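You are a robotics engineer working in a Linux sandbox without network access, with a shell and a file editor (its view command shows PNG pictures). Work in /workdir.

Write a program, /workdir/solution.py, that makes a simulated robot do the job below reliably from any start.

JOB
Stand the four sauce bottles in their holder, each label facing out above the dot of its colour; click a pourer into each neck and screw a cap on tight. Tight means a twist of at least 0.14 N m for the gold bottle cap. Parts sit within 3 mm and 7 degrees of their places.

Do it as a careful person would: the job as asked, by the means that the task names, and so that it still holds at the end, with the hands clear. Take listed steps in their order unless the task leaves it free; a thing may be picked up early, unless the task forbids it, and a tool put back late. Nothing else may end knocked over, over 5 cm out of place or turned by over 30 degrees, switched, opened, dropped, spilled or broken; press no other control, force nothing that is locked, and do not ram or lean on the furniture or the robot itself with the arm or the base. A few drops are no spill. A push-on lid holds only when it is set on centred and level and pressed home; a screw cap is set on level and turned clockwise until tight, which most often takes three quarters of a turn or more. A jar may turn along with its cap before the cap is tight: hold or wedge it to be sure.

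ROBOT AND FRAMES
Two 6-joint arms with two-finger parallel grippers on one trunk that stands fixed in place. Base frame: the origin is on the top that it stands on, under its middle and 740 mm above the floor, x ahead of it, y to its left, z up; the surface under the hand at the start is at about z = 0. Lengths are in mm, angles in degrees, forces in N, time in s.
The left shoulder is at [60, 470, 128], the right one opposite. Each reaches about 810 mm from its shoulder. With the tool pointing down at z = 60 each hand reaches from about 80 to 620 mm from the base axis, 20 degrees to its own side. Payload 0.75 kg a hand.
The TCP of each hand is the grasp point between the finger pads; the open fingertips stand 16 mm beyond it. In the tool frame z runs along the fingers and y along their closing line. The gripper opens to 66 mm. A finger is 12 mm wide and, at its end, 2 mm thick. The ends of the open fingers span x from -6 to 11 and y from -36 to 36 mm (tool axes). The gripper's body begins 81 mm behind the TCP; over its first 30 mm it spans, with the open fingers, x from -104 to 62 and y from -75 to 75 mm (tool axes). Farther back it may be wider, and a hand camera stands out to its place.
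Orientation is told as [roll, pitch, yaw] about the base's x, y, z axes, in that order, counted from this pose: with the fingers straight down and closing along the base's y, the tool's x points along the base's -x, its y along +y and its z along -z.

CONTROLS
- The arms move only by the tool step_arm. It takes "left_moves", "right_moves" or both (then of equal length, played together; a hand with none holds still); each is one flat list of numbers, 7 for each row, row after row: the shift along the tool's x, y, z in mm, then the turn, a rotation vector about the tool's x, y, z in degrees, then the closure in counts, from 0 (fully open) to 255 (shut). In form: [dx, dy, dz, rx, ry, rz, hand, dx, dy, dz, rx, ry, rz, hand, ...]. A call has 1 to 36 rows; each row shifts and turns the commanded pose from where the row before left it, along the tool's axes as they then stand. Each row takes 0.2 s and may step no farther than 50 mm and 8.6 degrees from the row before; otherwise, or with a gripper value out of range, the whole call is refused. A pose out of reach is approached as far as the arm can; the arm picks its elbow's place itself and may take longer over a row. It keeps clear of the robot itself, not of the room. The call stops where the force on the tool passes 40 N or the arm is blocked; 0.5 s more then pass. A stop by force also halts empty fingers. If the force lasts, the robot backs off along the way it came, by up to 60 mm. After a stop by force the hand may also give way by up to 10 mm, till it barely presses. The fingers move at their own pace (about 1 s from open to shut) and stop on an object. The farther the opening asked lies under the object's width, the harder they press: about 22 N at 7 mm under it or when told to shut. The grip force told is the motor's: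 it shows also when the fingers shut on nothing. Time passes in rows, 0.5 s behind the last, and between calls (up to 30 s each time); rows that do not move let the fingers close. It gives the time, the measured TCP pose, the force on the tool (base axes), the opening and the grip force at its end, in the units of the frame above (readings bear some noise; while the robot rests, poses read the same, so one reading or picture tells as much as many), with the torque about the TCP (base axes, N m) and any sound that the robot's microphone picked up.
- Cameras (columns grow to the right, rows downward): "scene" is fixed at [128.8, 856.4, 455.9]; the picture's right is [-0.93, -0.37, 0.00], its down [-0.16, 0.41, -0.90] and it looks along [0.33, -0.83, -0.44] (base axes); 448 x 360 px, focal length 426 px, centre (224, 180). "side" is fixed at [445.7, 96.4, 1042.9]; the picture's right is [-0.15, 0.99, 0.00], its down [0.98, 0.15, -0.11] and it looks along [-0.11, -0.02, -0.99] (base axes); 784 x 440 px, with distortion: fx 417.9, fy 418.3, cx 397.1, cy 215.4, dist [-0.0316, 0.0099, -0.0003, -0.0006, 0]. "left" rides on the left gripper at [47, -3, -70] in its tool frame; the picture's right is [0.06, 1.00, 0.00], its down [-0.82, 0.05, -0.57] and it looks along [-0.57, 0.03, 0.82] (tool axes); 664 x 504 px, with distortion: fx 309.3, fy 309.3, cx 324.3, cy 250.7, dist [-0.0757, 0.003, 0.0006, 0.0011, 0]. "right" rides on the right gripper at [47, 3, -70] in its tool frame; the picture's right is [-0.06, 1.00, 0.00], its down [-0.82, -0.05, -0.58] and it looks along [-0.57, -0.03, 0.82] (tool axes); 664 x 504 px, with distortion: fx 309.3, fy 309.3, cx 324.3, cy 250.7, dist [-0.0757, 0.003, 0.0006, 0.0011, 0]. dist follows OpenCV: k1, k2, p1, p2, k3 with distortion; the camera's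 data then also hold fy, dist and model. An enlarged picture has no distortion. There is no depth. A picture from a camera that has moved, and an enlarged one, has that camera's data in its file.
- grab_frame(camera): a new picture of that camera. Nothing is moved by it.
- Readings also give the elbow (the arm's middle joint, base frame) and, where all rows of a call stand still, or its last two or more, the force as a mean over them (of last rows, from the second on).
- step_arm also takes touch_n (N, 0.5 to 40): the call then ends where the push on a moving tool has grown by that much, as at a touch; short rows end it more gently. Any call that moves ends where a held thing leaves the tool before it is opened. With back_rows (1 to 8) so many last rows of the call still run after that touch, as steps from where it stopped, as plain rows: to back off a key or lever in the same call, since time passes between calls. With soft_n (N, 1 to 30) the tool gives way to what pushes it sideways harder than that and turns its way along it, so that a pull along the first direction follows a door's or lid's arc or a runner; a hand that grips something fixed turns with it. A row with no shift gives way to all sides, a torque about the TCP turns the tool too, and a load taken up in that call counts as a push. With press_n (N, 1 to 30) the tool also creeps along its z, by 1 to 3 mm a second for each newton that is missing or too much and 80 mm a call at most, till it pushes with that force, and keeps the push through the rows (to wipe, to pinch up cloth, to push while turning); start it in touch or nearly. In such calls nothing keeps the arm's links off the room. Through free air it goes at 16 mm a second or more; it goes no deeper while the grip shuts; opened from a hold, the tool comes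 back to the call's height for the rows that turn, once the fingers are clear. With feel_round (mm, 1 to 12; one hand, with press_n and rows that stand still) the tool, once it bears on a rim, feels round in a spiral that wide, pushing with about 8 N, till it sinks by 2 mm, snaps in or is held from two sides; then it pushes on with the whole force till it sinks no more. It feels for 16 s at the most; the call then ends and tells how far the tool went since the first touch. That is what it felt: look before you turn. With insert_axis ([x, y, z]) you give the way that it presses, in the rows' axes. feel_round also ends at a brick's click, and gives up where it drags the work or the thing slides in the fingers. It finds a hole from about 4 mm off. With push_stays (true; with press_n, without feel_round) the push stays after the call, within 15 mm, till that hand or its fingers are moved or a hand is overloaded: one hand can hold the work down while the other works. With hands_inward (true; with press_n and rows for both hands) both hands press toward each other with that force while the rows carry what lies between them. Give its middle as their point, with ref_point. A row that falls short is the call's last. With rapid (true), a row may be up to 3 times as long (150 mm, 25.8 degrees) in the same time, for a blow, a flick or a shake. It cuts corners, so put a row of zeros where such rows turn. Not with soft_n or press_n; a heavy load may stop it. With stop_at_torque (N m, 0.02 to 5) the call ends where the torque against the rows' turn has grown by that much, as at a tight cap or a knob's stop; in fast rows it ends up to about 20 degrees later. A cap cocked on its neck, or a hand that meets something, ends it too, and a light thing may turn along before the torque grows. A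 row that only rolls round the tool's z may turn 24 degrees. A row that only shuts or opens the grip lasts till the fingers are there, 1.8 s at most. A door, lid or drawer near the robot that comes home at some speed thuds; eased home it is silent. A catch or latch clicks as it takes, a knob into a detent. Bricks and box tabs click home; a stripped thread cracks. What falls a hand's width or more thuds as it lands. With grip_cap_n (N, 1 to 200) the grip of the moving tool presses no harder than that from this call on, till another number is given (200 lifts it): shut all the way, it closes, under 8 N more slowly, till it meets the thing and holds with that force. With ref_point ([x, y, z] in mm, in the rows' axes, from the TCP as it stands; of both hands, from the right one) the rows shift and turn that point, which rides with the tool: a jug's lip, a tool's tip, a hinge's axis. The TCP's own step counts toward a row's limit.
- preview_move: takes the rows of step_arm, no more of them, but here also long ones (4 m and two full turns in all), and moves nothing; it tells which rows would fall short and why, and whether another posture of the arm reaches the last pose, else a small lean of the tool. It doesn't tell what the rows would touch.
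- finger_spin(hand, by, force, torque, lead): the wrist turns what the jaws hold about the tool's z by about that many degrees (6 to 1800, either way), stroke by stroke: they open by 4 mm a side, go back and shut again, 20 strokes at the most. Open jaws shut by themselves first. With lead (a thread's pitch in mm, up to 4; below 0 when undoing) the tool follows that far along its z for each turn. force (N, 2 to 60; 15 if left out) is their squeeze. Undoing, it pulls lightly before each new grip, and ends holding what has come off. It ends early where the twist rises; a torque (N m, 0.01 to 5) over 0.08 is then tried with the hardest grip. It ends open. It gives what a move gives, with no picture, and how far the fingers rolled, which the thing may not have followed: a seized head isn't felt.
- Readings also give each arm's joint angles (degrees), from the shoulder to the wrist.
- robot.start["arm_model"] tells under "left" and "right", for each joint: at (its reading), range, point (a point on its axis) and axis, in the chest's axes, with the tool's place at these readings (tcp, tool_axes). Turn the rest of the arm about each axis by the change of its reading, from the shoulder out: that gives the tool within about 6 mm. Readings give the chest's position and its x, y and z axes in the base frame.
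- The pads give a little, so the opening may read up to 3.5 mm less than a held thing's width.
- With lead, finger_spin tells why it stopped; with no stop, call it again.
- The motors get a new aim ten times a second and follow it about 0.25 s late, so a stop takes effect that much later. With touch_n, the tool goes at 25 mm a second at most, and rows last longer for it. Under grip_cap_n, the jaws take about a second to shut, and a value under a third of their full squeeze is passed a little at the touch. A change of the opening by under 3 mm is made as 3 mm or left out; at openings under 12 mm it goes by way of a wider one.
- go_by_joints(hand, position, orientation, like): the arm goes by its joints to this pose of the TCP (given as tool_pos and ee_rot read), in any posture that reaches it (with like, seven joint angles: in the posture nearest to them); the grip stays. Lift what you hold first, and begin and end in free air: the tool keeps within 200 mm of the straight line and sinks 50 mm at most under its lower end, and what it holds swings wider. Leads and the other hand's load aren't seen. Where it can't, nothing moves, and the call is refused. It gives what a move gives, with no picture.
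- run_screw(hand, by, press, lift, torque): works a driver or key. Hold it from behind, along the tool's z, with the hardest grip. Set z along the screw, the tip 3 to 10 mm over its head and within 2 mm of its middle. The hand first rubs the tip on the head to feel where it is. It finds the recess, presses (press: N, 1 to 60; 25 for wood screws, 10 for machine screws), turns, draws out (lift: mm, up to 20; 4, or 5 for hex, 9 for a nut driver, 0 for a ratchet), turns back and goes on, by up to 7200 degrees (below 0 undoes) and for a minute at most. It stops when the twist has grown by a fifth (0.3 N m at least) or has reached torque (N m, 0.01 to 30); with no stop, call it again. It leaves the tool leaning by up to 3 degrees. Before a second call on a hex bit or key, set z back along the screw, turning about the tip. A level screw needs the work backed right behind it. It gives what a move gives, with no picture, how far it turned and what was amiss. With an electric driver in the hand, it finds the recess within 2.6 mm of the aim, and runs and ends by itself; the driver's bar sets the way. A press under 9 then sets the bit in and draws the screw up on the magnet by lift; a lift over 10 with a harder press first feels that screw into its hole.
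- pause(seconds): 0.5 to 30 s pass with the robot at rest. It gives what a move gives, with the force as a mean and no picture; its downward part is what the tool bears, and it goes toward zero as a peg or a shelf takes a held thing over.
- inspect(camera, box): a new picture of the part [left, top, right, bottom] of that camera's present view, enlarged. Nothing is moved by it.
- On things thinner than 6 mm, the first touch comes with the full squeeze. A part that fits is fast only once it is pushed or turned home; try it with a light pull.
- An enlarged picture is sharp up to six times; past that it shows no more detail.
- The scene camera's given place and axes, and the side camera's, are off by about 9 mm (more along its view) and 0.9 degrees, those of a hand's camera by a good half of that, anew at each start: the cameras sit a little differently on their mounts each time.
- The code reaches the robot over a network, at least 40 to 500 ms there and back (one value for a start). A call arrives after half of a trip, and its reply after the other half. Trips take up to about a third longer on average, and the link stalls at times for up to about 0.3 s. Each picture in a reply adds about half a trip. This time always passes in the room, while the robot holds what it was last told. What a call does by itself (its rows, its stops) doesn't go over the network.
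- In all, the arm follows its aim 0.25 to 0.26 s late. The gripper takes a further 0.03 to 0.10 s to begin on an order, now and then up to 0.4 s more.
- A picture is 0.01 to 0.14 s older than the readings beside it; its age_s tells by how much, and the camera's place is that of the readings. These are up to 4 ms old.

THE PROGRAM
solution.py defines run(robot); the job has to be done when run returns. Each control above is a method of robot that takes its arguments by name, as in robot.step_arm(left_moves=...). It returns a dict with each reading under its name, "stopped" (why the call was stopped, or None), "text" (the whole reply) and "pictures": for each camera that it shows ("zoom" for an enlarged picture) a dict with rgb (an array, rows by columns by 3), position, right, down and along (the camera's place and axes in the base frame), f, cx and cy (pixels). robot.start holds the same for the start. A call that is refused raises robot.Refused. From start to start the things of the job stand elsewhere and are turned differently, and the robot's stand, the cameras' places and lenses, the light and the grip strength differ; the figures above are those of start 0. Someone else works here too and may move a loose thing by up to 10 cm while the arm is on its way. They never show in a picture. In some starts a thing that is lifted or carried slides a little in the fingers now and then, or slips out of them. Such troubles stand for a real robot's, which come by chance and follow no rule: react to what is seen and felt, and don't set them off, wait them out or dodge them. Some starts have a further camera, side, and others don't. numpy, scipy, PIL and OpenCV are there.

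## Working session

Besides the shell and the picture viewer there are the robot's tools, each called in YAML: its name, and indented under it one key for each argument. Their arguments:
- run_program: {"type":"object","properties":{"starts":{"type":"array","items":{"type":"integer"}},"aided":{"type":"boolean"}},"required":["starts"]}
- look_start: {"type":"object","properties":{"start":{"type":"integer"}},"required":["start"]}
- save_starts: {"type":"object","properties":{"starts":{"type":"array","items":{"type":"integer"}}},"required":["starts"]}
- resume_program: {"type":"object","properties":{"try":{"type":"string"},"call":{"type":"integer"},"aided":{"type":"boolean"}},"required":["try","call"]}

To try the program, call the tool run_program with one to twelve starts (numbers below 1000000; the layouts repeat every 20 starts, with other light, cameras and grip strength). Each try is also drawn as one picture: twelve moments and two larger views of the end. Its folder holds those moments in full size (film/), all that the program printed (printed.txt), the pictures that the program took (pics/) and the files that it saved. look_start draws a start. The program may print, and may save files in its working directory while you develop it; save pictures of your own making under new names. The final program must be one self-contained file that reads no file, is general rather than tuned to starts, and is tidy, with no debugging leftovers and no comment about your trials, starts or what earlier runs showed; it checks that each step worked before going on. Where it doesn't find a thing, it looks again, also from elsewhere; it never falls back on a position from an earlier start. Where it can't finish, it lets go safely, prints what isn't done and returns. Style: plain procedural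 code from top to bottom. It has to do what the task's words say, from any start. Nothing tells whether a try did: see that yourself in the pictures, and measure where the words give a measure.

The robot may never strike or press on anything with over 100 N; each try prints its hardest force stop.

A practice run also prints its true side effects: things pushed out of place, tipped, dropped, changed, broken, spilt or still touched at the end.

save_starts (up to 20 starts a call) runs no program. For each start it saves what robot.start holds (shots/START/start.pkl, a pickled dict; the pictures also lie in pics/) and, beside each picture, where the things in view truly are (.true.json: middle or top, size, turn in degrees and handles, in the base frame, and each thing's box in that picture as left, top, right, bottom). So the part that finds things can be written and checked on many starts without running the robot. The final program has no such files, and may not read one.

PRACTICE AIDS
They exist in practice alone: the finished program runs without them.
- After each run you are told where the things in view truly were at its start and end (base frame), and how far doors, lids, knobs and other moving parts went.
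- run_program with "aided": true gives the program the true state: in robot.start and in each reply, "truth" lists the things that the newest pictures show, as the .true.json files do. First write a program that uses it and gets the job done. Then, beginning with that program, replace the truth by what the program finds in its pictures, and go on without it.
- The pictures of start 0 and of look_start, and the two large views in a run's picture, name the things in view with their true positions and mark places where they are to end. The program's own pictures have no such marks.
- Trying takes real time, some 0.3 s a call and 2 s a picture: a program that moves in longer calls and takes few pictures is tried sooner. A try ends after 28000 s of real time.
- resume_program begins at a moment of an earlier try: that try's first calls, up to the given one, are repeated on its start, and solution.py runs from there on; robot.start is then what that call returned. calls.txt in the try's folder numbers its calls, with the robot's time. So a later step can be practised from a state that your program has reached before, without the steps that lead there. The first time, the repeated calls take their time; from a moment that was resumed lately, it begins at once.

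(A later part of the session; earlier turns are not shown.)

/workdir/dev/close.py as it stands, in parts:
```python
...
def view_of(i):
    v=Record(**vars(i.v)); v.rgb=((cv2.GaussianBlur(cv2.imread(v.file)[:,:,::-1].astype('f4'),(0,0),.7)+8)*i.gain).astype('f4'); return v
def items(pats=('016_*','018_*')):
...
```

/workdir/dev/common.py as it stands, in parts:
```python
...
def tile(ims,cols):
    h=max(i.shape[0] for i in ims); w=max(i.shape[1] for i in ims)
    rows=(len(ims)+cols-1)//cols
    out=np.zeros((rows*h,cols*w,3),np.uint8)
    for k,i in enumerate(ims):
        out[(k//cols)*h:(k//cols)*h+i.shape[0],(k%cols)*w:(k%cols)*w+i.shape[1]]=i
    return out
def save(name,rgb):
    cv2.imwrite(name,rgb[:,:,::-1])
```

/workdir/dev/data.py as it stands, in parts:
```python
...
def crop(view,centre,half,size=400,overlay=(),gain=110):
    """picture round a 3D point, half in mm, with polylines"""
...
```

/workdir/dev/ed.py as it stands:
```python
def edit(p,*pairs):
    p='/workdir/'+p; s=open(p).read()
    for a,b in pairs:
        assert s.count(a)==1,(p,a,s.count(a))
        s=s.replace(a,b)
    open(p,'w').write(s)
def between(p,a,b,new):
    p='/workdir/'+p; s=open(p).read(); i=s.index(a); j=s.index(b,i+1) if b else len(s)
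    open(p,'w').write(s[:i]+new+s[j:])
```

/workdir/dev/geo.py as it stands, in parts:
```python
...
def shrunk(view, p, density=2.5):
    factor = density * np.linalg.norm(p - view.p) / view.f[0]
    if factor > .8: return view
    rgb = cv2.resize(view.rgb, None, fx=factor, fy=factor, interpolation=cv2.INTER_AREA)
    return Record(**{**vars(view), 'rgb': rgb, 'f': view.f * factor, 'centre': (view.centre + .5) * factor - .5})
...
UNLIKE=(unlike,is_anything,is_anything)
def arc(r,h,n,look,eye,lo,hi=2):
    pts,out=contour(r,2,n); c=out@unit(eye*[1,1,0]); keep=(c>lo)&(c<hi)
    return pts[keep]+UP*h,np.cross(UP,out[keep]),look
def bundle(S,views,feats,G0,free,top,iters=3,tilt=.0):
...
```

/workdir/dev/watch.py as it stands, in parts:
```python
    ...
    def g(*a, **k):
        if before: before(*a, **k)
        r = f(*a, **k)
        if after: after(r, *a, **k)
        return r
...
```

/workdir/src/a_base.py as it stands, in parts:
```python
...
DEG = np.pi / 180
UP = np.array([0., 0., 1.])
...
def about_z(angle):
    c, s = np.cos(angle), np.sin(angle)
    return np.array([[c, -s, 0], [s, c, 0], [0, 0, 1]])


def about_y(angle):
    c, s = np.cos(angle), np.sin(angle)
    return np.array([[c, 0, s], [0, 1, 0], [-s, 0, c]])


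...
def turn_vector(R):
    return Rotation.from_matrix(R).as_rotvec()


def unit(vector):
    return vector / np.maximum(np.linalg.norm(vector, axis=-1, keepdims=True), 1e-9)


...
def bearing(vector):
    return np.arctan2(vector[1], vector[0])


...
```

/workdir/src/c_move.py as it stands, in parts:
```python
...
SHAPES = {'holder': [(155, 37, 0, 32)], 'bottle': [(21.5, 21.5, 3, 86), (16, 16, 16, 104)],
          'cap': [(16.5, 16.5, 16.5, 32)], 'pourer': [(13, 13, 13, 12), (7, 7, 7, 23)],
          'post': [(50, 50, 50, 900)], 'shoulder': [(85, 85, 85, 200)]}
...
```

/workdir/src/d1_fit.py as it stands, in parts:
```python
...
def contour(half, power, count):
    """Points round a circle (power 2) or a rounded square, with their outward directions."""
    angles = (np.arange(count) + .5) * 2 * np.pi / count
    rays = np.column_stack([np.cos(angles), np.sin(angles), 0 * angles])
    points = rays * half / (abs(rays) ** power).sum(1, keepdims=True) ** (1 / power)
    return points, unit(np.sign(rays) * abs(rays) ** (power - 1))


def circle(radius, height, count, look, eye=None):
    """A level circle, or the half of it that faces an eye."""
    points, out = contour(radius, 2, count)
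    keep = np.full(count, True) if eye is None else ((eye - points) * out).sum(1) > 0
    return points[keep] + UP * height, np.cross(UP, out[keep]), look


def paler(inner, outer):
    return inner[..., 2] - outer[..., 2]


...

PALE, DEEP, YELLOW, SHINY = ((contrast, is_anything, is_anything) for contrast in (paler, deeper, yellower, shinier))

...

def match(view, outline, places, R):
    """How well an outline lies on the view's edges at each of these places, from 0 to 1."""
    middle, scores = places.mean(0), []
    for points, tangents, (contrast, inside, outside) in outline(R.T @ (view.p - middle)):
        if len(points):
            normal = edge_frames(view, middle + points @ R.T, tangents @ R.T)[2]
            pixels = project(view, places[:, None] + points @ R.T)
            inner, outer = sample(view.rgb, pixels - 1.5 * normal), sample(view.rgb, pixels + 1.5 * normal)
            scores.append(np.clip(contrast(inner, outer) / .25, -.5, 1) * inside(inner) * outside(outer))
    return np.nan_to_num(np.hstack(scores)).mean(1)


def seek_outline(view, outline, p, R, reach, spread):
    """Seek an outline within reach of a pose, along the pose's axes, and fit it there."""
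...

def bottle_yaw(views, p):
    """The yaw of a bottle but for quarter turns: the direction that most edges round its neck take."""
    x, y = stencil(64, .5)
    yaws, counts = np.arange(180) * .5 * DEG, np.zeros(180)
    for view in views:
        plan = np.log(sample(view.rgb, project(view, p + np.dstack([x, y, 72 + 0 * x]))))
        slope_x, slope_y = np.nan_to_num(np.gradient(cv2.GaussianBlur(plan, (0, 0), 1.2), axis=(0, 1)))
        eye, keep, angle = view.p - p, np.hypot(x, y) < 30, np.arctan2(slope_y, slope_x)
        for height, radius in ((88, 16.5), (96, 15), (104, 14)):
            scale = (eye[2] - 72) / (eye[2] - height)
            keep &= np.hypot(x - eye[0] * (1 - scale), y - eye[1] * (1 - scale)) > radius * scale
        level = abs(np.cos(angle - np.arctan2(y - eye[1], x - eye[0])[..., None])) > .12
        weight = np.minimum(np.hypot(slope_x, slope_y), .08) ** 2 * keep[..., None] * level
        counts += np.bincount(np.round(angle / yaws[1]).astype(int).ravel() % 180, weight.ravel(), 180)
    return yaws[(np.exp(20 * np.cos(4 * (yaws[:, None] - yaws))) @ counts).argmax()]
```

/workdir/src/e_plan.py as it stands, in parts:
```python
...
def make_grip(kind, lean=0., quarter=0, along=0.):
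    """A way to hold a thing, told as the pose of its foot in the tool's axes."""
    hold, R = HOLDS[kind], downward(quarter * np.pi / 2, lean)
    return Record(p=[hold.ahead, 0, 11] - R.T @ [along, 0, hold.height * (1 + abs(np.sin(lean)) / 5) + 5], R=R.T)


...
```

View /workdir/view/a.png

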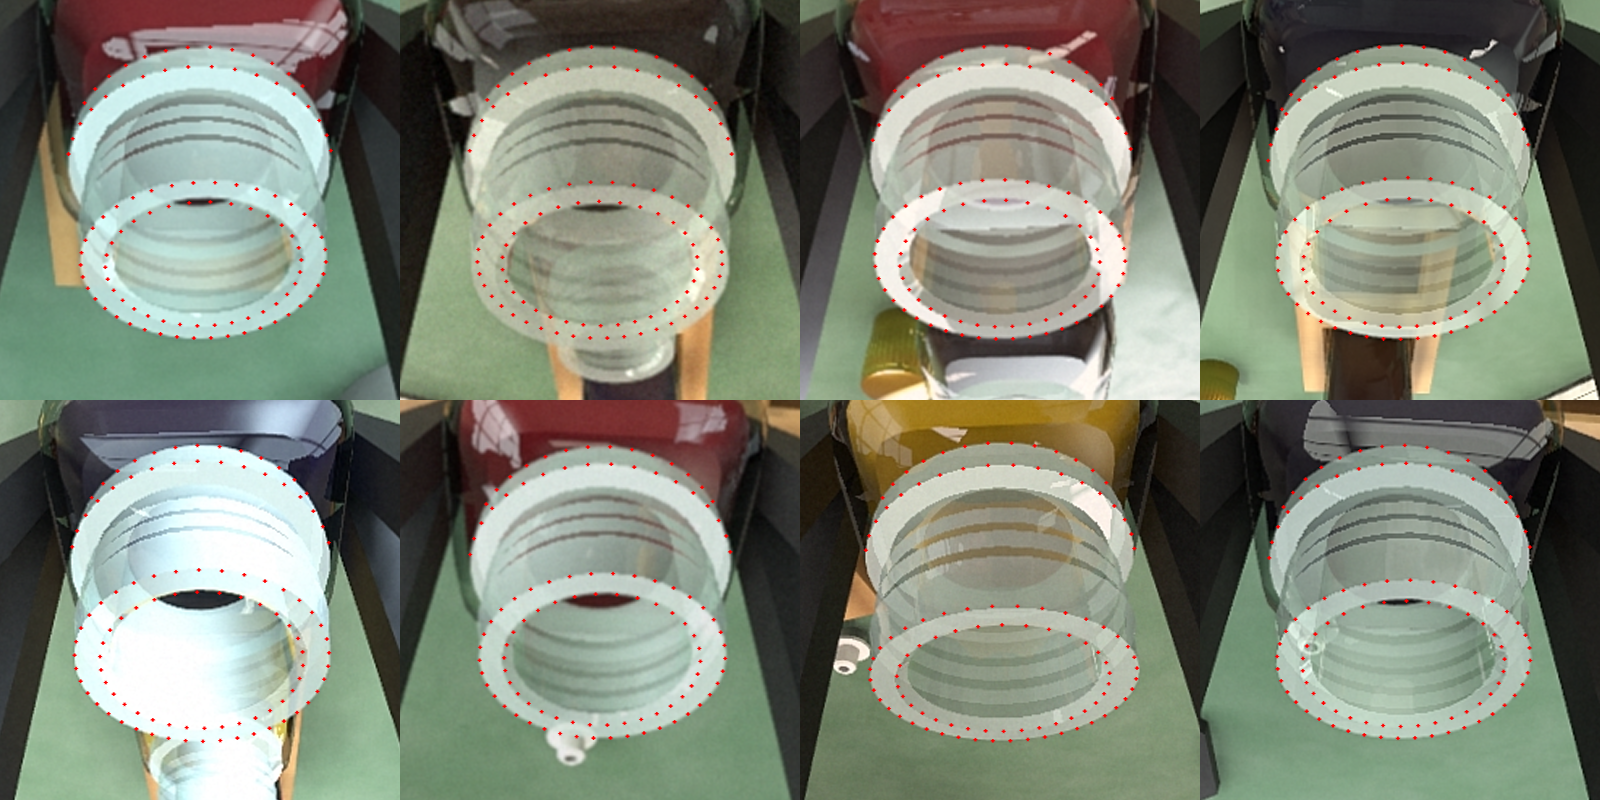

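```bash
cd /workdir && cat > /tmp/g1.py <<'E'
exec(open('/workdir/dev/geo.py').read())
I=items(); ims=[]
def inner(r,h,n,look,eye,lo,hi=2): return arc(r,h,n,look,eye,lo,hi)
feats=lambda G,eye:[circle(G[0],104,40,PALE),arc(G[1],104,32,DEEP,eye,.5),arc(G[2],G[3],40,PALE,eye,.2),arc(G[2],G[4],40,PALE,eye,.5),arc(G[5],G[6],32,DEEP,eye,-2,.2)]
S=[i for i in I if i.what=='hand' and i.kind=='bottle' and i.lean==0 and i.tilt<2][::3]
V=[shrunk(view_of(i),i.est+UP*100,3.5) for i in S]; print(len(S))
G,poses=bundle(S,V,feats,[12.9,10.2,16.2,89.7,85.8,9.6,103.3],[1,1,1,1,1,1,1],104,5)
for i,p in list(zip(S,poses))[::22][:4]:
    ims.append(crop(i.v,p+UP*94,24,400,[(p+a,(255,0,0)) for a,_,_ in feats(G,i.v.p-p)]))
S=[i for i in I if i.what=='locate' and i.kind=='bottle' and i.tilt<1 and np.linalg.norm(i.v.p-i.true-UP*104)<130][::2]
for i in S: i.est=np.r_[i.est[:2],i.true[2]]
V=[shrunk(view_of(i),i.est+UP*100,3.5) for i in S]; print(len(S))
feats=lambda G,eye:[circle(G[0],104,40,PALE),circle(G[1],103.4,32,DEEP),arc(G[2],G[3],40,PALE,eye,.2)]
bundle(S,V,feats,[12.7,9.6,16,89.7],[1,1,1,0],104,4)
# pourer
feats=lambda G,eye:[arc(G[0],G[3],48,UNLIKE,eye,.25),circle(G[1],23,24,DEEP),arc(G[2],23,32,PALE,eye,-2,-.2)]
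S=[i for i in I if i.what=='hand' and i.kind=='pourer' and i.lean==0 and i.tilt<2 and abs(i.est-i.true).max()<6][::2]
V=[shrunk(view_of(i),i.est+UP*15,4) for i in S]; print(len(S))
G,poses=bundle(S,V,feats,[13,3.2,5.3,11],[1,1,1,1],104,5)
for i,p in list(zip(S,poses))[::17][:4]:
    ims.append(crop(i.v,p+UP*14,17,400,[(p+a,(255,0,0)) for a,_,_ in feats(G,i.v.p-p)]))
S=[i for i in I if i.what=='locate' and i.kind=='pourer' and i.tilt<1 and np.linalg.norm(i.v.p-i.true-UP*12)<150][::2]
for i in S: i.est=np.r_[i.est[:2],i.true[2]]
V=[shrunk(view_of(i),i.est+UP*10,3.5) for i in S]; print(len(S))
feats=lambda G,eye:[circle(G[0],G[2],48,PALE),circle(G[1],23,24,DEEP)]
bundle(S,V,feats,[12.9,3.2,11],[1,1,1],104,4)
# cap
feats=lambda G,eye:[arc(G[0],G[2],48,YELLOW,eye,-2,-.3),arc(G[1],0,48,YELLOW,eye,.3),arc(G[3],G[2],48,SHINY,eye,0)]
S=[i for i in I if i.what=='hand' and i.kind=='cap' and i.lean==0 and i.tilt<2 and abs(i.est-i.true).max()<6][::2]
V=[shrunk(view_of(i),i.est+UP*25,3) for i in S]; print(len(S))
G,poses=bundle(S,V,feats,[15.7,16.2,32,15.7],[1,1,1,1],104,5)
for i,p in list(zip(S,poses))[::17][:4]:
    ims.append(crop(i.v,p+UP*20,26,400,[(p+a,(255,0,0)) for a,_,_ in feats(G,i.v.p-p)]))
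save('/workdir/view/a.png',tile(ims,4))
E
time python3 /tmp/g1.py
```

```text
100
[ 13.03  10.42  16.36  89.62  85.64   9.62 103.06] rms 0.25 seen 0.94 err [-0.65  0.05  0.2 ] [0.84 1.03 0.81]
[ 13.04  10.49  16.38  89.61  85.62   9.61 102.98] rms 0.21 seen 0.94 err [-1.01  0.03 -0.09] [0.85 1.04 0.8 ]
[ 13.04  10.53  16.39  89.6   85.61   9.61 102.95] rms 0.20 seen 0.94 err [-1.02  0.03 -0.07] [0.85 1.04 0.81]
[ 13.04  10.56  16.39  89.6   85.6    9.61 102.94] rms 0.20 seen 0.94 err [-1.04  0.03 -0.07] [0.85 1.04 0.81]
[ 13.04  10.57  16.39  89.59  85.6    9.62 102.94] rms 0.20 seen 0.94 err [-1.04  0.03 -0.07] [0.85 1.04 0.81]
71
[12.8   9.49 16.1  89.7 ] rms 0.29 seen 0.94 err [-0.04  0.26  0.  ] [1.59 1.88 0.  ]
[12.83  9.46 16.14 89.7 ] rms 0.26 seen 0.94 err [-0.13  0.29  0.  ] [1.6  1.87 0.  ]
[12.85  9.45 16.15 89.7 ] rms 0.25 seen 0.94 err [-0.15  0.31  0.  ] [1.6  1.87 0.  ]
[12.86  9.44 16.16 89.7 ] rms 0.25 seen 0.94 err [-0.17  0.31  0.  ] [1.6  1.87 0.  ]
91
[13.24  3.36  5.49  9.53] rms 0.25 seen 0.87 err [ 1.35 -0.02  3.05] [0.99 0.97 0.95]
[13.14  3.38  5.49  9.03] rms 0.22 seen 0.87 err [-0.24 -0.08  0.15] [0.92 0.99 0.84]
[13.08  3.38  5.48  8.84] rms 0.21 seen 0.87 err [-0.43 -0.07 -0.11] [0.93 0.99 0.81]
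[13.05  3.39  5.48  8.75] rms 0.21 seen 0.87 err [-0.38 -0.07 -0.04] [0.93 0.99 0.81]
[13.04  3.39  5.47  8.7 ] rms 0.21 seen 0.88 err [-0.36 -0.06 -0.02] [0.93 0.99 0.81]
143
[12.97  3.3  10.71] rms 0.23 seen 0.97 err [-0.24 -0.06  0.  ] [1.41 0.94 0.  ]
[12.99  3.32 10.64] rms 0.20 seen 0.97 err [-0.3  -0.07  0.  ] [1.4  0.94 0.  ]
[13.    3.33 10.62] rms 0.20 seen 0.97 err [-0.3  -0.07  0.  ] [1.4  0.94 0.  ]
[13.    3.33 10.61] rms 0.20 seen 0.98 err [-0.3  -0.07  0.  ] [1.4  0.94 0.  ]
86
[15.73 16.29 31.82 15.77] rms 0.26 seen 0.84 err [-0.25 -0.05 -0.09] [1.08 1.07 1.08]
[15.74 16.35 31.72 15.82] rms 0.26 seen 0.85 err [-0.47 -0.04 -0.08] [1.09 1.07 1.09]
[15.75 16.38 31.66 15.86] rms 0.26 seen 0.86 err [-0.54 -0.03 -0.05] [1.08 1.07 1.08]
[15.75 16.4  31.63 15.91] rms 0.26 seen 0.87 err [-0.58 -0.03 -0.02] [1.07 1.07 1.06]
[15.74 16.42 31.62 15.95] rms 0.26 seen 0.87 err [-0.62 -0.03 -0.  ] [1.06 1.07 1.05]
real	1m12.542s
user	1m10.444s
sys	0m2.417s
```

View /workdir/view/a.png

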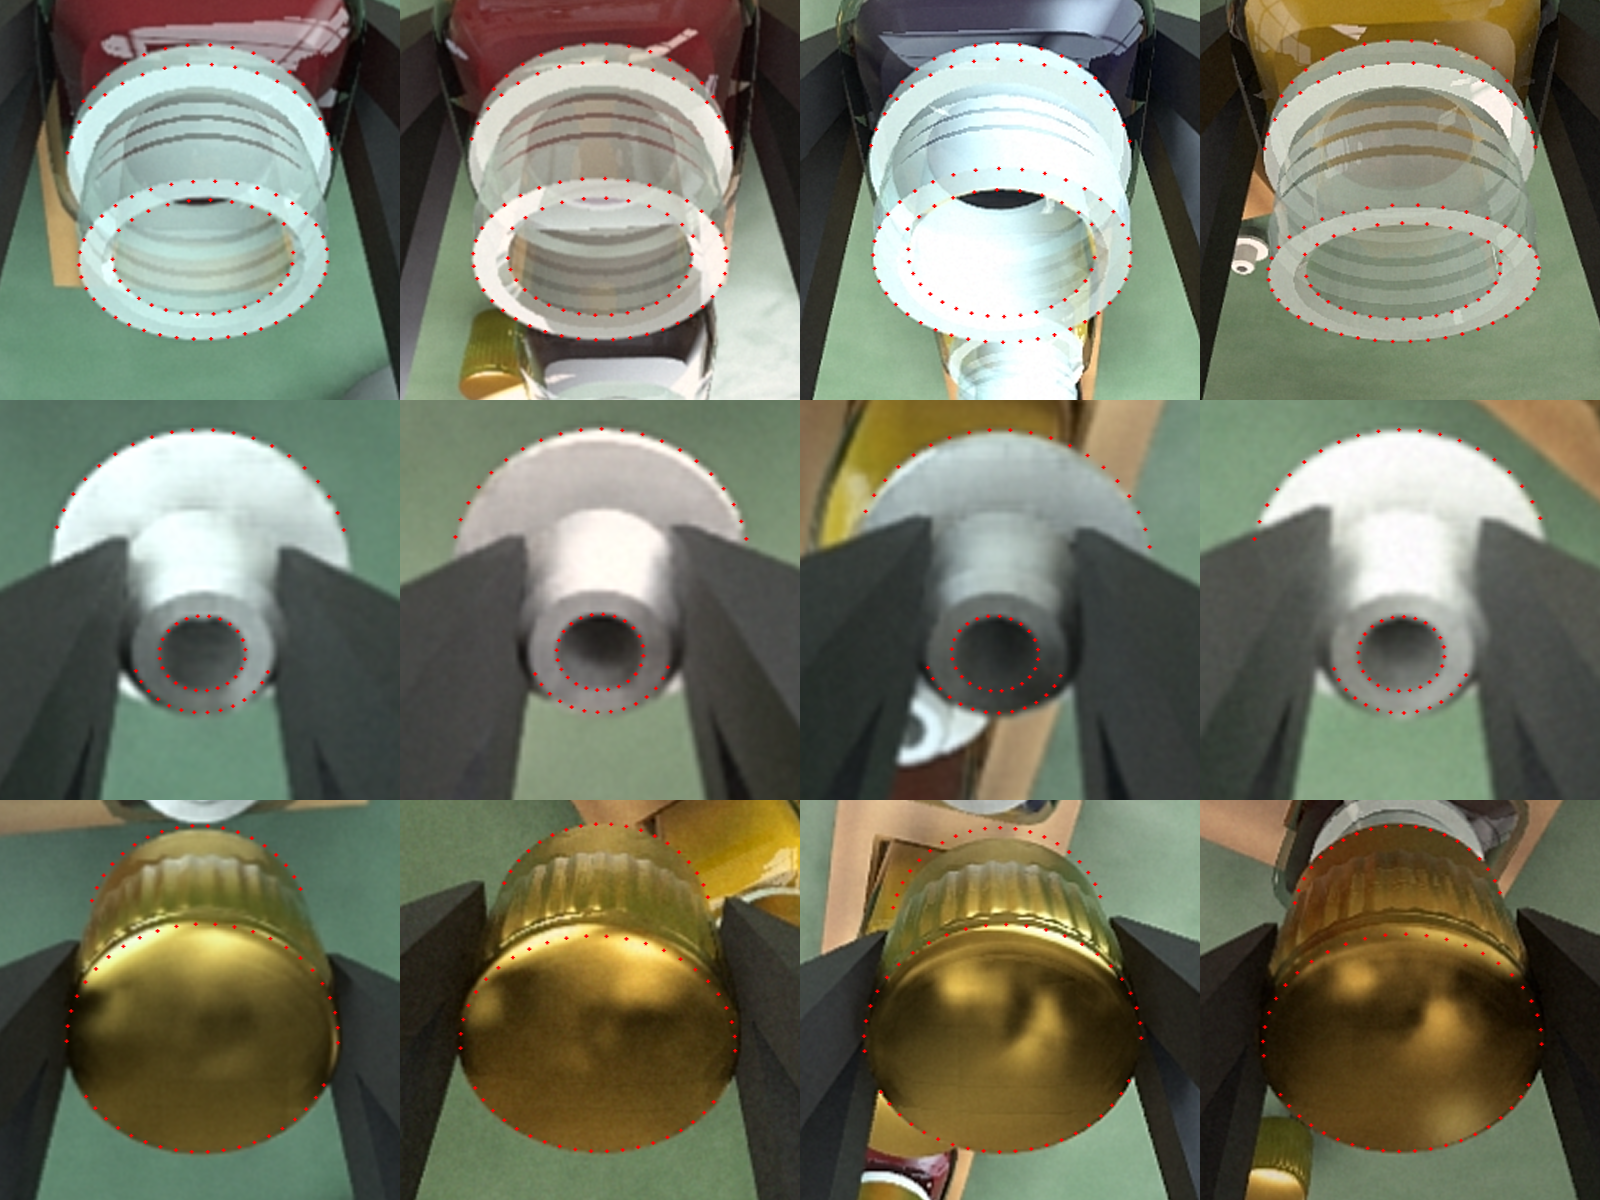

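```bash
cd /workdir && mkdir -p dev/src_018 && cp src/*.py dev/src_018/ && cat > /tmp/e1.py <<'E'
exec(open('/workdir/dev/ed.py').read())
between('/workdir/src/d1_fit.py','def circle(','def paler(','''def circle(radius, height, count, look, eye=UP, least=-2., most=2.):
    """A level circle, or the part of it whose outward direction faces an eye by between least and most."""
    points, out = contour(radius, 2, count)
    facing = out @ unit(eye * [1, 1, 0])
    keep = (facing > least) & (facing < most)
    return points[keep] + UP * height, np.cross(UP, out[keep]), look


''')
between('/workdir/src/d1_fit.py','PALE, DEEP, YELLOW, SHINY =','def match(','''def dimmer(inner, outer):
    return np.log(outer[..., 1] / inner[..., 1])


def unlike(inner, outer):
    ratio = np.log(inner / outer)
    return np.linalg.norm(ratio - .75 * ratio.mean(-1, keepdims=True), axis=-1) * 1.5


PALE, DEEP, YELLOW, SHINY, DIM, UNLIKE = ((contrast, is_anything, is_anything) for contrast
                                          in (paler, deeper, yellower, shinier, dimmer, unlike))


def neck_outline(eye):
    return [circle(12.85, 104, 40, PALE), circle(9.45, 103, 30, DEEP), circle(16.15, 89.8, 40, PALE, eye, .1)]


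def pourer_outline(eye):
    return [circle(13, 10.6, 36, PALE), circle(3.3, 23, 20, DEEP)]


def cap_outline(eye):
    return [circle(15.7, 32, 48, SHINY), circle(16.2, 0, 40, YELLOW, eye, .1)]


def held_neck_outline(eye):
    return neck_outline(eye) + [circle(16.15, 85.9, 40, PALE, eye, .4)]


def held_pourer_outline(eye):
    return [circle(13, 8.8, 56, UNLIKE, eye, .25), circle(3.38, 23, 28, DIM)]


def held_cap_outline(eye):
    return [circle(15.7, 31.7, 48, YELLOW, eye, most=-.2), circle(15.8, 31.7, 32, SHINY, eye, 0),
            circle(16.3, 0, 48, YELLOW, eye, .3)]


OUTLINES = {'bottle': neck_outline, 'pourer': pourer_outline, 'cap': cap_outline}
HELD_OUTLINES = {'bottle': held_neck_outline, 'pourer': held_pourer_outline, 'cap': held_cap_outline}
# How well an outline has to match to prove a part, and to follow one that is known to be there.
CLEAR_MATCH = {'bottle': .3, 'pourer': .7, 'cap': .55}
LEAST_MATCH = {'bottle': .24, 'pourer': .45, 'cap': .42}


def shrunk(view, p):
    """The view scaled down, if need be, to three pixels for a mm at p."""
    factor = 3 * np.linalg.norm(p - view.p) / view.f[0]
    if factor > .8:
        return view
    rgb = cv2.resize(view.rgb, None, fx=factor, fy=factor, interpolation=cv2.INTER_AREA)
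    return Record(**{**vars(view), 'rgb': rgb, 'f': view.f * factor, 'centre': (view.centre + .5) * factor - .5})


''')
edit('/workdir/src/d1_fit.py',('def bottle_yaw(','''def seek_held(view, kind, pivot, R, foot, reach, tilts):
    """The fit of a held part that may have slid within reach and swung by one of these tilts, or None.

    R has its z along the part and its y along the closing line; foot is told in these axes from the pivot.
    """
    def outline(eye):
        return [(foot + points, tangents, look) for points, tangents, look in HELD_OUTLINES[kind](eye - foot)]

    view, fits = shrunk(view, pivot + R @ (foot + UP * SHAPES[kind][-1][3])), []
    for tilt in tilts:
        fits.append(seek_outline(view, outline, pivot, R @ about_y(tilt), reach, [3, .7, 3, 0, .03 if tilt else .005, 0]))
    return max(zip(fits, tilts), key=lambda pair: pair[0].score - .12 * (pair[1] != 0) if pair[0] else -1)[0]


def bottle_yaw('''))
E
python3 /tmp/e1.py && cat > /tmp/g2.py <<'E'
exec(open('/workdir/dev/close.py').read())
I=items(); kinds=sys.argv[1:]
PAD=np.array([3.,0,11]); REACH={'bottle':(6,1,12),'pourer':(5,1,5),'cap':(6,1,10)}
for kind in kinds:
    out=[]
    for i in [i for i in I if i.what=='hand' and i.kind==kind]:
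        v=view_of(i); p,R=i.tool
        lean=i.lean*DEG*np.sign(R[2,0]); g=min((make_grip(kind,s*i.lean*DEG) for s in (1,-1)),key=lambda g:-(R@g.R)[2,2])
        axes=R@g.R; foot=g.R.T@(g.p-PAD)
        f=seek_held(v,kind,p+R@PAD,axes,foot,REACH[kind],[0.])
        if not f: out.append((0,i.run,i.n,i.lean,np.zeros(3),np.zeros(3),i.tilt,np.zeros(3),i)); continue
        est=f.p+f.R@foot; Y=about_z(bearing(R[:,0])); i.fit=f; i.new=est
        out.append((f.score,i.run,i.n,i.lean,(est-i.true)@Y,(i.est-i.true)@Y,i.tilt,(f.p-p-R@PAD)@axes,i))
    for name,sel in (('upright',[o for o in out if o[3]==0]),('leaning',[o for o in out if o[3]])):
        sc=np.array([o[0] for o in sel]); E=np.array([o[4] for o in sel]); O=np.array([o[5] for o in sel]); D=np.array([o[7] for o in sel])
        print(kind,name,len(sel),'score',np.percentile(sc,[0,2,10,50]),'new',np.median(E,0),E.std(0),'old',np.median(O,0),O.std(0),'shift',np.median(D,0),D.std(0))
        for o in sorted(sel,key=lambda o:o[0])[:5]+sorted(sel,key=lambda o:-np.linalg.norm(o[4][[0,2]]))[:4]: print('   %.2f'%o[0],*o[1:8])
E
(python3 /tmp/g2.py bottle > /tmp/o1 & python3 /tmp/g2.py pourer cap > /tmp/o2; wait; cat /tmp/o1 /tmp/o2)
```

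```text
Traceback (most recent call last):
  File "/tmp/e1.py", line 2, in <module>
    between('/workdir/src/d1_fit.py','def circle(','def paler(','''def circle(radius, height, count, look, eye=UP, least=-2., most=2.):
    ~~~~~~~^^^^^^^^^^^^^^^^^^^^^^^^^^^^^^^^^^^^^^^^^^^^^^^^^^^^^^^^^^^^^^^^^^^^^^^^^^^^^^^^^^^^^^^^^^^^^^^^^^^^^^^^^^^^^^^^^^^^^^^^^^^^
  File "<string>", line 8, in between
FileNotFoundError: [Errno 2] No such file or directory: '/workdir//workdir/src/d1_fit.py'
python3.13: can't open file '/tmp/g2.py': [Errno 2] No such file or directory
python3.13: can't open file '/tmp/g2.py': [Errno 2] No such file or directory
```

```bash
cd /workdir && cat dev/ed.py && sed -i "s#'/workdir/src#'src#g" /tmp/e1.py && python3 /tmp/e1.py; cat > /tmp/g2.py <<'E'
exec(open('/workdir/dev/close.py').read())
I=items(); kinds=sys.argv[1:]
PAD=np.array([3.,0,11]); REACH={'bottle':(6,1,12),'pourer':(5,1,5),'cap':(6,1,10)}
for kind in kinds:
    out=[]
    for i in [i for i in I if i.what=='hand' and i.kind==kind]:
        v=view_of(i); p,R=i.tool
        g=min((make_grip(kind,s*i.lean*DEG) for s in (1,-1)),key=lambda g:-(R@g.R)[2,2])
        axes=R@g.R; foot=g.R.T@(g.p-PAD)
        f=seek_held(v,kind,p+R@PAD,axes,foot,REACH[kind],[0.])
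        if not f: out.append((0,i.run,i.n,i.lean,np.zeros(3),np.zeros(3),i.tilt,np.zeros(3),i)); continue
        est=f.p+f.R@foot; Y=about_z(bearing(R[:,0])); i.fit=f; i.new=est
        out.append((f.score,i.run,i.n,i.lean,(est-i.true)@Y,(i.est-i.true)@Y,i.tilt,(f.p-p-R@PAD)@axes,i))
    for name,sel in (('upright',[o for o in out if o[3]==0]),('leaning',[o for o in out if o[3]])):
        sc=np.array([o[0] for o in sel]); E=np.array([o[4] for o in sel]); O=np.array([o[5] for o in sel]); D=np.array([o[7] for o in sel])
        print(kind,name,len(sel),'score',np.percentile(sc,[0,2,10,50]),'new',np.median(E,0),E.std(0),'old',np.median(O,0),O.std(0),'shift',np.median(D,0),D.std(0))
        for o in sorted(sel,key=lambda o:o[0])[:5]+sorted(sel,key=lambda o:-np.linalg.norm(o[4][[0,2]]))[:4]: print('   %.2f'%o[0],*o[1:8])
E
(python3 /tmp/g2.py bottle > /tmp/o1 & python3 /tmp/g2.py pourer cap > /tmp/o2; wait; cat /tmp/o1 /tmp/o2)
```

```text
def edit(p,*pairs):
    p='/workdir/'+p; s=open(p).read()
    for a,b in pairs:
        assert s.count(a)==1,(p,a,s.count(a))
        s=s.replace(a,b)
    open(p,'w').write(s)
def between(p,a,b,new):
    p='/workdir/'+p; s=open(p).read(); i=s.index(a); j=s.index(b,i+1) if b else len(s)
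    open(p,'w').write(s[:i]+new+s[j:])
bottle upright 337 score [0.24 0.47 0.69 0.91] new [-0.19 -0.04  0.51] [1.28 1.16 0.99] old [-0.24 -0.05  0.73] [1.61 1.16 1.14] shift [-0.76 -0.03 -0.31] [0.85 0.37 2.22]
   0.24 018_start15 120 0 [-5.61 -1.41 -7.75] [10.34 -0.9  -0.13] 37 [-6.52 -0.38 -6.85]
   0.26 018_start14 170 0 [-2.86  2.28 -9.04] [2.73 0.56 0.5 ] 1 [-5.63  1.66 -9.5 ]
   0.39 018_start15 118 0 [ 1.51 -1.05 -2.16] [10.87 -0.91  3.  ] 14 [ 0.11 -0.08 -4.78]
   0.44 016_start6 184 0 [-1.15  0.43  0.97] [-1.66  0.36  1.64] 1 [-0.72  0.37  1.27]
   0.45 016_start3 74 0 [0.17 1.27 0.49] [1.97 0.97 1.91] 1 [-0.33  0.48 -0.08]
   0.24 018_start15 120 0 [-5.61 -1.41 -7.75] [10.34 -0.9  -0.13] 37 [-6.52 -0.38 -6.85]
   0.26 018_start14 170 0 [-2.86  2.28 -9.04] [2.73 0.56 0.5 ] 1 [-5.63  1.66 -9.5 ]
   0.95 016_start2 148 0 [ 4.52  1.48 -0.61] [ 3.72  1.52 -0.54] 1 [-1.21 -0.01  0.18]
   0.51 016_start6 198 0 [3.99 1.78 1.88] [3.39 2.05 2.37] 2 [1.27 0.35 2.49]
bottle leaning 13 score [0.4  0.51 0.87 0.97] new [-0.24 -0.15  0.78] [2.17 1.18 1.27] old [-0.83 -0.11  0.88] [1.64 1.19 1.35] shift [-1.11  0.12  0.87] [1.13 0.43 2.99]
   0.40 016_start0 122 42 [-6.67 -0.4   3.55] [-4.49 -0.11  2.48] 1 [-4.68 -1.24  2.08]
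   0.86 016_start17 110 7 [ 2.41 -0.49  2.73] [ 2.12 -0.54  3.07] 1 [-1.13  0.28  0.14]
   0.92 016_start3 122 7 [-1.4  -0.15  0.2 ] [-2.1  -0.1   0.34] 0 [-0.85  0.12 -0.81]
   0.92 016_start3 163 7 [-0.24 -0.75  1.69] [-0.85 -0.72  1.95] 2 [-2.4   0.1  -0.23]
   0.93 016_start4 196 14 [-0.3  -1.47  0.54] [-0.83 -1.54  0.56] 1 [-0.33  0.15  1.16]
   0.40 016_start0 122 42 [-6.67 -0.4   3.55] [-4.49 -0.11  2.48] 1 [-4.68 -1.24  2.08]
   0.86 016_start17 110 7 [ 2.41 -0.49  2.73] [ 2.12 -0.54  3.07] 1 [-1.13  0.28  0.14]
   0.97 016_start2 201 7 [-1.77 -0.06  2.43] [-1.1  -0.03  2.85] 1 [-0.94  0.55  1.29]
   0.98 018_start37 107 7 [ 1.99 -0.78  1.77] [ 1.66 -0.81  2.14] 0 [-1.11  0.27 -0.95]
pourer upright 200 score [0.69 0.76 0.81 0.91] new [-0.33 -0.16  0.01] [0.94 0.94 0.97] old [ 1.24 -0.08  3.06] [1.23 0.92 1.51] shift [-0.63 -0.06 -0.28] [0.75 0.16 1.59]
   0.69 016_start1 254 0 [ 0.01 -0.82  0.34] [ 1.76 -0.74  3.8 ] 1 [ 0.34 -0.31 -0.74]
   0.70 016_start5 214 0 [-0.22 -1.    1.02] [ 0.89 -0.9   2.94] 1 [ 0.87 -0.2  -2.21]
   0.73 018_start10 206 0 [-0.88 -0.03  0.47] [0.92 0.11 3.47] 1 [-1.77 -0.09  1.44]
   0.75 018_start9 328 0 [-0.2  -0.47 -0.35] [ 8.69  1.08 -5.84] 0 [ 0.26 -0.1   0.44]
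   0.76 016_start17 295 0 [-2.54  0.88 -2.23] [-1.06  0.39  0.59] 0 [-1.49  0.48 -2.82]
   0.84 016_start7 205 0 [-2.84  0.68 -3.54] [0.75 0.63 2.96] 0 [-3.14  0.05 -2.06]
   0.83 016_start2 326 0 [-4.2   2.51 -0.68] [-2.57  2.51  1.68] 0 [ 0.14 -0.13 -1.02]
   0.84 018_start24 331 0 [-1.79  1.35 -3.73] [ 0.98  0.96 -0.31] 2 [-2.7   0.38 -3.45]
   0.84 018_start24 328 0 [-1.49  0.4  -3.69] [ 1.1   0.04 -0.56] 2 [-2.49  0.37 -3.17]
pourer leaning 14 score [0.77 0.78 0.81 0.92] new [-1.12 -0.14  0.31] [2.45 0.94 1.7 ] old [ 0.28 -0.09  1.68] [2.24 0.9  2.19] shift [-0.8  -0.11 -0.65] [1.97 0.12 1.98]
   0.77 018_start24 310 21 [-6.78 -0.97 -3.63] [ 4.21 -0.21  5.1 ] 0 [-7.06 -0.48 -6.8 ]
   0.81 016_start4 314 21 [ 1.46 -1.5  -0.74] [ 3.1  -1.49  0.69] 0 [-0.87 -0.13 -1.49]
   0.81 016_start2 277 14 [ 4.6  -1.78 -1.64] [ 5.06 -1.68 -2.85] 1 [-0.52 -0.1   1.21]
   0.86 016_start7 189 7 [-1.85 -0.01 -1.15] [ 0.74 -0.06 -2.3 ] 4 [-2.56  0.04  1.14]
   0.86 018_start36 344 14 [-0.48  0.77  0.7 ] [0.25 0.81 1.8 ] 1 [-1.94 -0.18 -1.56]
   0.77 018_start24 310 21 [-6.78 -0.97 -3.63] [ 4.21 -0.21  5.1 ] 0 [-7.06 -0.48 -6.8 ]
   0.81 016_start2 277 14 [ 4.6  -1.78 -1.64] [ 5.06 -1.68 -2.85] 1 [-0.52 -0.1   1.21]
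   0.93 018_start26 242 21 [ 0.96 -0.31  3.12] [ 0.88 -0.37  2.85] 0 [ 0.22 -0.12  1.59]
   0.92 018_start26 279 7 [0.16 0.62 2.86] [0.93 0.66 4.61] 1 [-1.49 -0.09 -0.16]
cap upright 199 score [0.34 0.51 0.66 0.81] new [-0.49 -0.11  0.11] [1.04 1.   1.44] old [-0.21 -0.13  0.56] [1.12 0.96 1.28] shift [-0.53  0.02  0.36] [1.34 0.26 2.57]
   0.34 018_start14 538 0 [-3.09  0.93 -5.79] [ 1.62 -0.5  -2.1 ] 0 [-4.7   1.43 -3.69]
   0.35 018_start14 341 0 [-1.8   1.93 -5.45] [2.58 0.55 1.08] 0 [-4.35  1.39 -6.52]
   0.38 018_start14 401 0 [-2.62  0.46 -6.75] [ 2.4  -0.89 -0.02] 0 [-5.01  1.34 -6.72]
   0.40 018_start14 282 0 [-2.02  1.46 -5.64] [ 2.6  -0.31  1.28] 0 [-4.59  1.76 -6.94]
   0.52 018_start11 544 0 [ 3.69 -0.65  5.76] [3.22 0.08 5.13] 1 [  2.7   -0.05 -11.19]
   0.38 018_start14 401 0 [-2.62  0.46 -6.75] [ 2.4  -0.89 -0.02] 0 [-5.01  1.34 -6.72]
   0.52 018_start11 544 0 [ 3.69 -0.65  5.76] [3.22 0.08 5.13] 1 [  2.7   -0.05 -11.19]
   0.34 018_start14 538 0 [-3.09  0.93 -5.79] [ 1.62 -0.5  -2.1 ] 0 [-4.7   1.43 -3.69]
   0.40 018_start14 282 0 [-2.02  1.46 -5.64] [ 2.6  -0.31  1.28] 0 [-4.59  1.76 -6.94]
cap leaning 13 score [0.73 0.73 0.74 0.8 ] new [ 0.36 -0.34  0.53] [0.7  1.36 0.84] old [ 0.2  -0.31  0.5 ] [0.94 1.35 0.94] shift [-0.03  0.04  1.55] [0.68 0.37 1.45]
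   0.73 018_start37 433 14 [1.84 0.6  0.8 ] [ 1.31 -0.16  1.31] 2 [-0.28  0.71  1.28]
   0.73 016_start2 391 14 [-0.26 -1.65  1.2 ] [-0.22 -1.52  0.59] 1 [ 0.5  -0.22  1.55]
   0.75 016_start2 474 14 [ 0.36 -2.13  1.17] [ 0.25 -2.05  0.58] 0 [-1.19 -0.16  1.81]
   0.76 018_start37 497 14 [ 0.92  0.41 -1.22] [ 0.89 -0.68 -0.12] 0 [ 0.84  1.05 -1.45]
   0.77 018_start10 375 28 [-0.86 -1.76  0.24] [-2.65 -1.96 -1.81] 1 [1.11 0.16 0.62]
   0.85 018_start12 427 21 [ 1.   -0.32  2.11] [ 0.95 -0.29  2.  ] 0 [-0.1  -0.03  3.25]
   0.73 018_start37 433 14 [1.84 0.6  0.8 ] [ 1.31 -0.16  1.31] 2 [-0.28  0.71  1.28]
   0.76 018_start37 497 14 [ 0.92  0.41 -1.22] [ 0.89 -0.68 -0.12] 0 [ 0.84  1.05 -1.45]
   0.73 016_start2 391 14 [-0.26 -1.65  1.2 ] [-0.22 -1.52  0.59] 1 [ 0.5  -0.22  1.55]
```

```bash
cd /workdir && cat > /tmp/g3.py <<'E'
exec(open('/workdir/dev/close.py').read())
I=items(); ims=[]
PAD=np.array([3.,0,11]); REACH={'bottle':(6,1,12),'pourer':(5,1,5),'cap':(6,1,10)}
for run,n in (('018_start14',170),('018_start14',341),('018_start11',544),('016_start0',122),('018_start24',310),('018_start24',328),('016_start7',205),('016_start2',277),('016_start6',184),('016_start6',198),('016_start2',148),('016_start3',74)):
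    i=[i for i in I if i.what=='hand' and i.run==run and i.n==n][0]; kind=i.kind
    v=view_of(i); p,R=i.tool
    g=min((make_grip(kind,s*i.lean*DEG) for s in (1,-1)),key=lambda g:-(R@g.R)[2,2])
    axes=R@g.R; foot=g.R.T@(g.p-PAD)
    f=seek_held(v,kind,p+R@PAD,axes,foot,REACH[kind],[0.]); est=f.p+f.R@foot
    print(run,n,v.arm.name,v.arm.mount[0]-v.arm.given_mount[0],turn_vector(v.arm.mount[1]@v.arm.given_mount[1].T)/DEG,v.width,f.share)
    ims.append(crop(i.v,est+UP*{'bottle':92,'pourer':14,'cap':20}[kind],{'bottle':32,'pourer':18,'cap':30}[kind],400,[(est+a@f.R.T,(255,0,0)) for a,_,_ in HELD_OUTLINES[kind](f.R.T@(v.p-est))]))
save('/workdir/view/a.png',tile(ims,4))
E
python3 /tmp/g3.py
```

```text
018_start14 170 right [-8.93 -6.37 14.76] [-0.71  0.32 -2.13] 42.6 0.25961538461538464
018_start14 341 right [-8.93 -6.37 14.76] [-0.71  0.32 -2.13] 31.0 0.17857142857142858
018_start11 544 right [-1.79 -1.01 -1.55] [0.29 0.33 0.06] 31.3 0.35714285714285715
016_start0 122 left [  7.96  -2.91 -12.09] [-0.01 -0.18  0.48] 42.9 0.3557692307692308
018_start24 310 left [  5.66  -3.87 -12.05] [ 0.18 -0.2  -0.38] 12.2 0.7450980392156863
018_start24 328 right [-0.12  2.34  3.45] [ 0.72  0.57 -0.1 ] 12.2 0.8846153846153846
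016_start7 205 right [-5.71 -1.23  2.88] [-0.06 -0.25  0.29] 12.3 0.8461538461538461
016_start2 277 left [-1.39  2.43  3.  ] [-0.   -0.26 -0.32] 11.9 0.8846153846153846
016_start6 184 right [-0.49 -1.69 -2.15] [ 0.15  0.24 -0.01] 42.7 0.5576923076923077
016_start6 198 right [-0.49 -1.69 -2.15] [ 0.15  0.24 -0.01] 42.5 0.5384615384615384
016_start2 148 left [-1.39  2.43  3.  ] [-0.   -0.26 -0.32] 42.6 0.9313725490196079
016_start3 74 right [-1.52  4.1  -3.89] [-0.13  0.01  0.22] 42.6 0.6274509803921569
```

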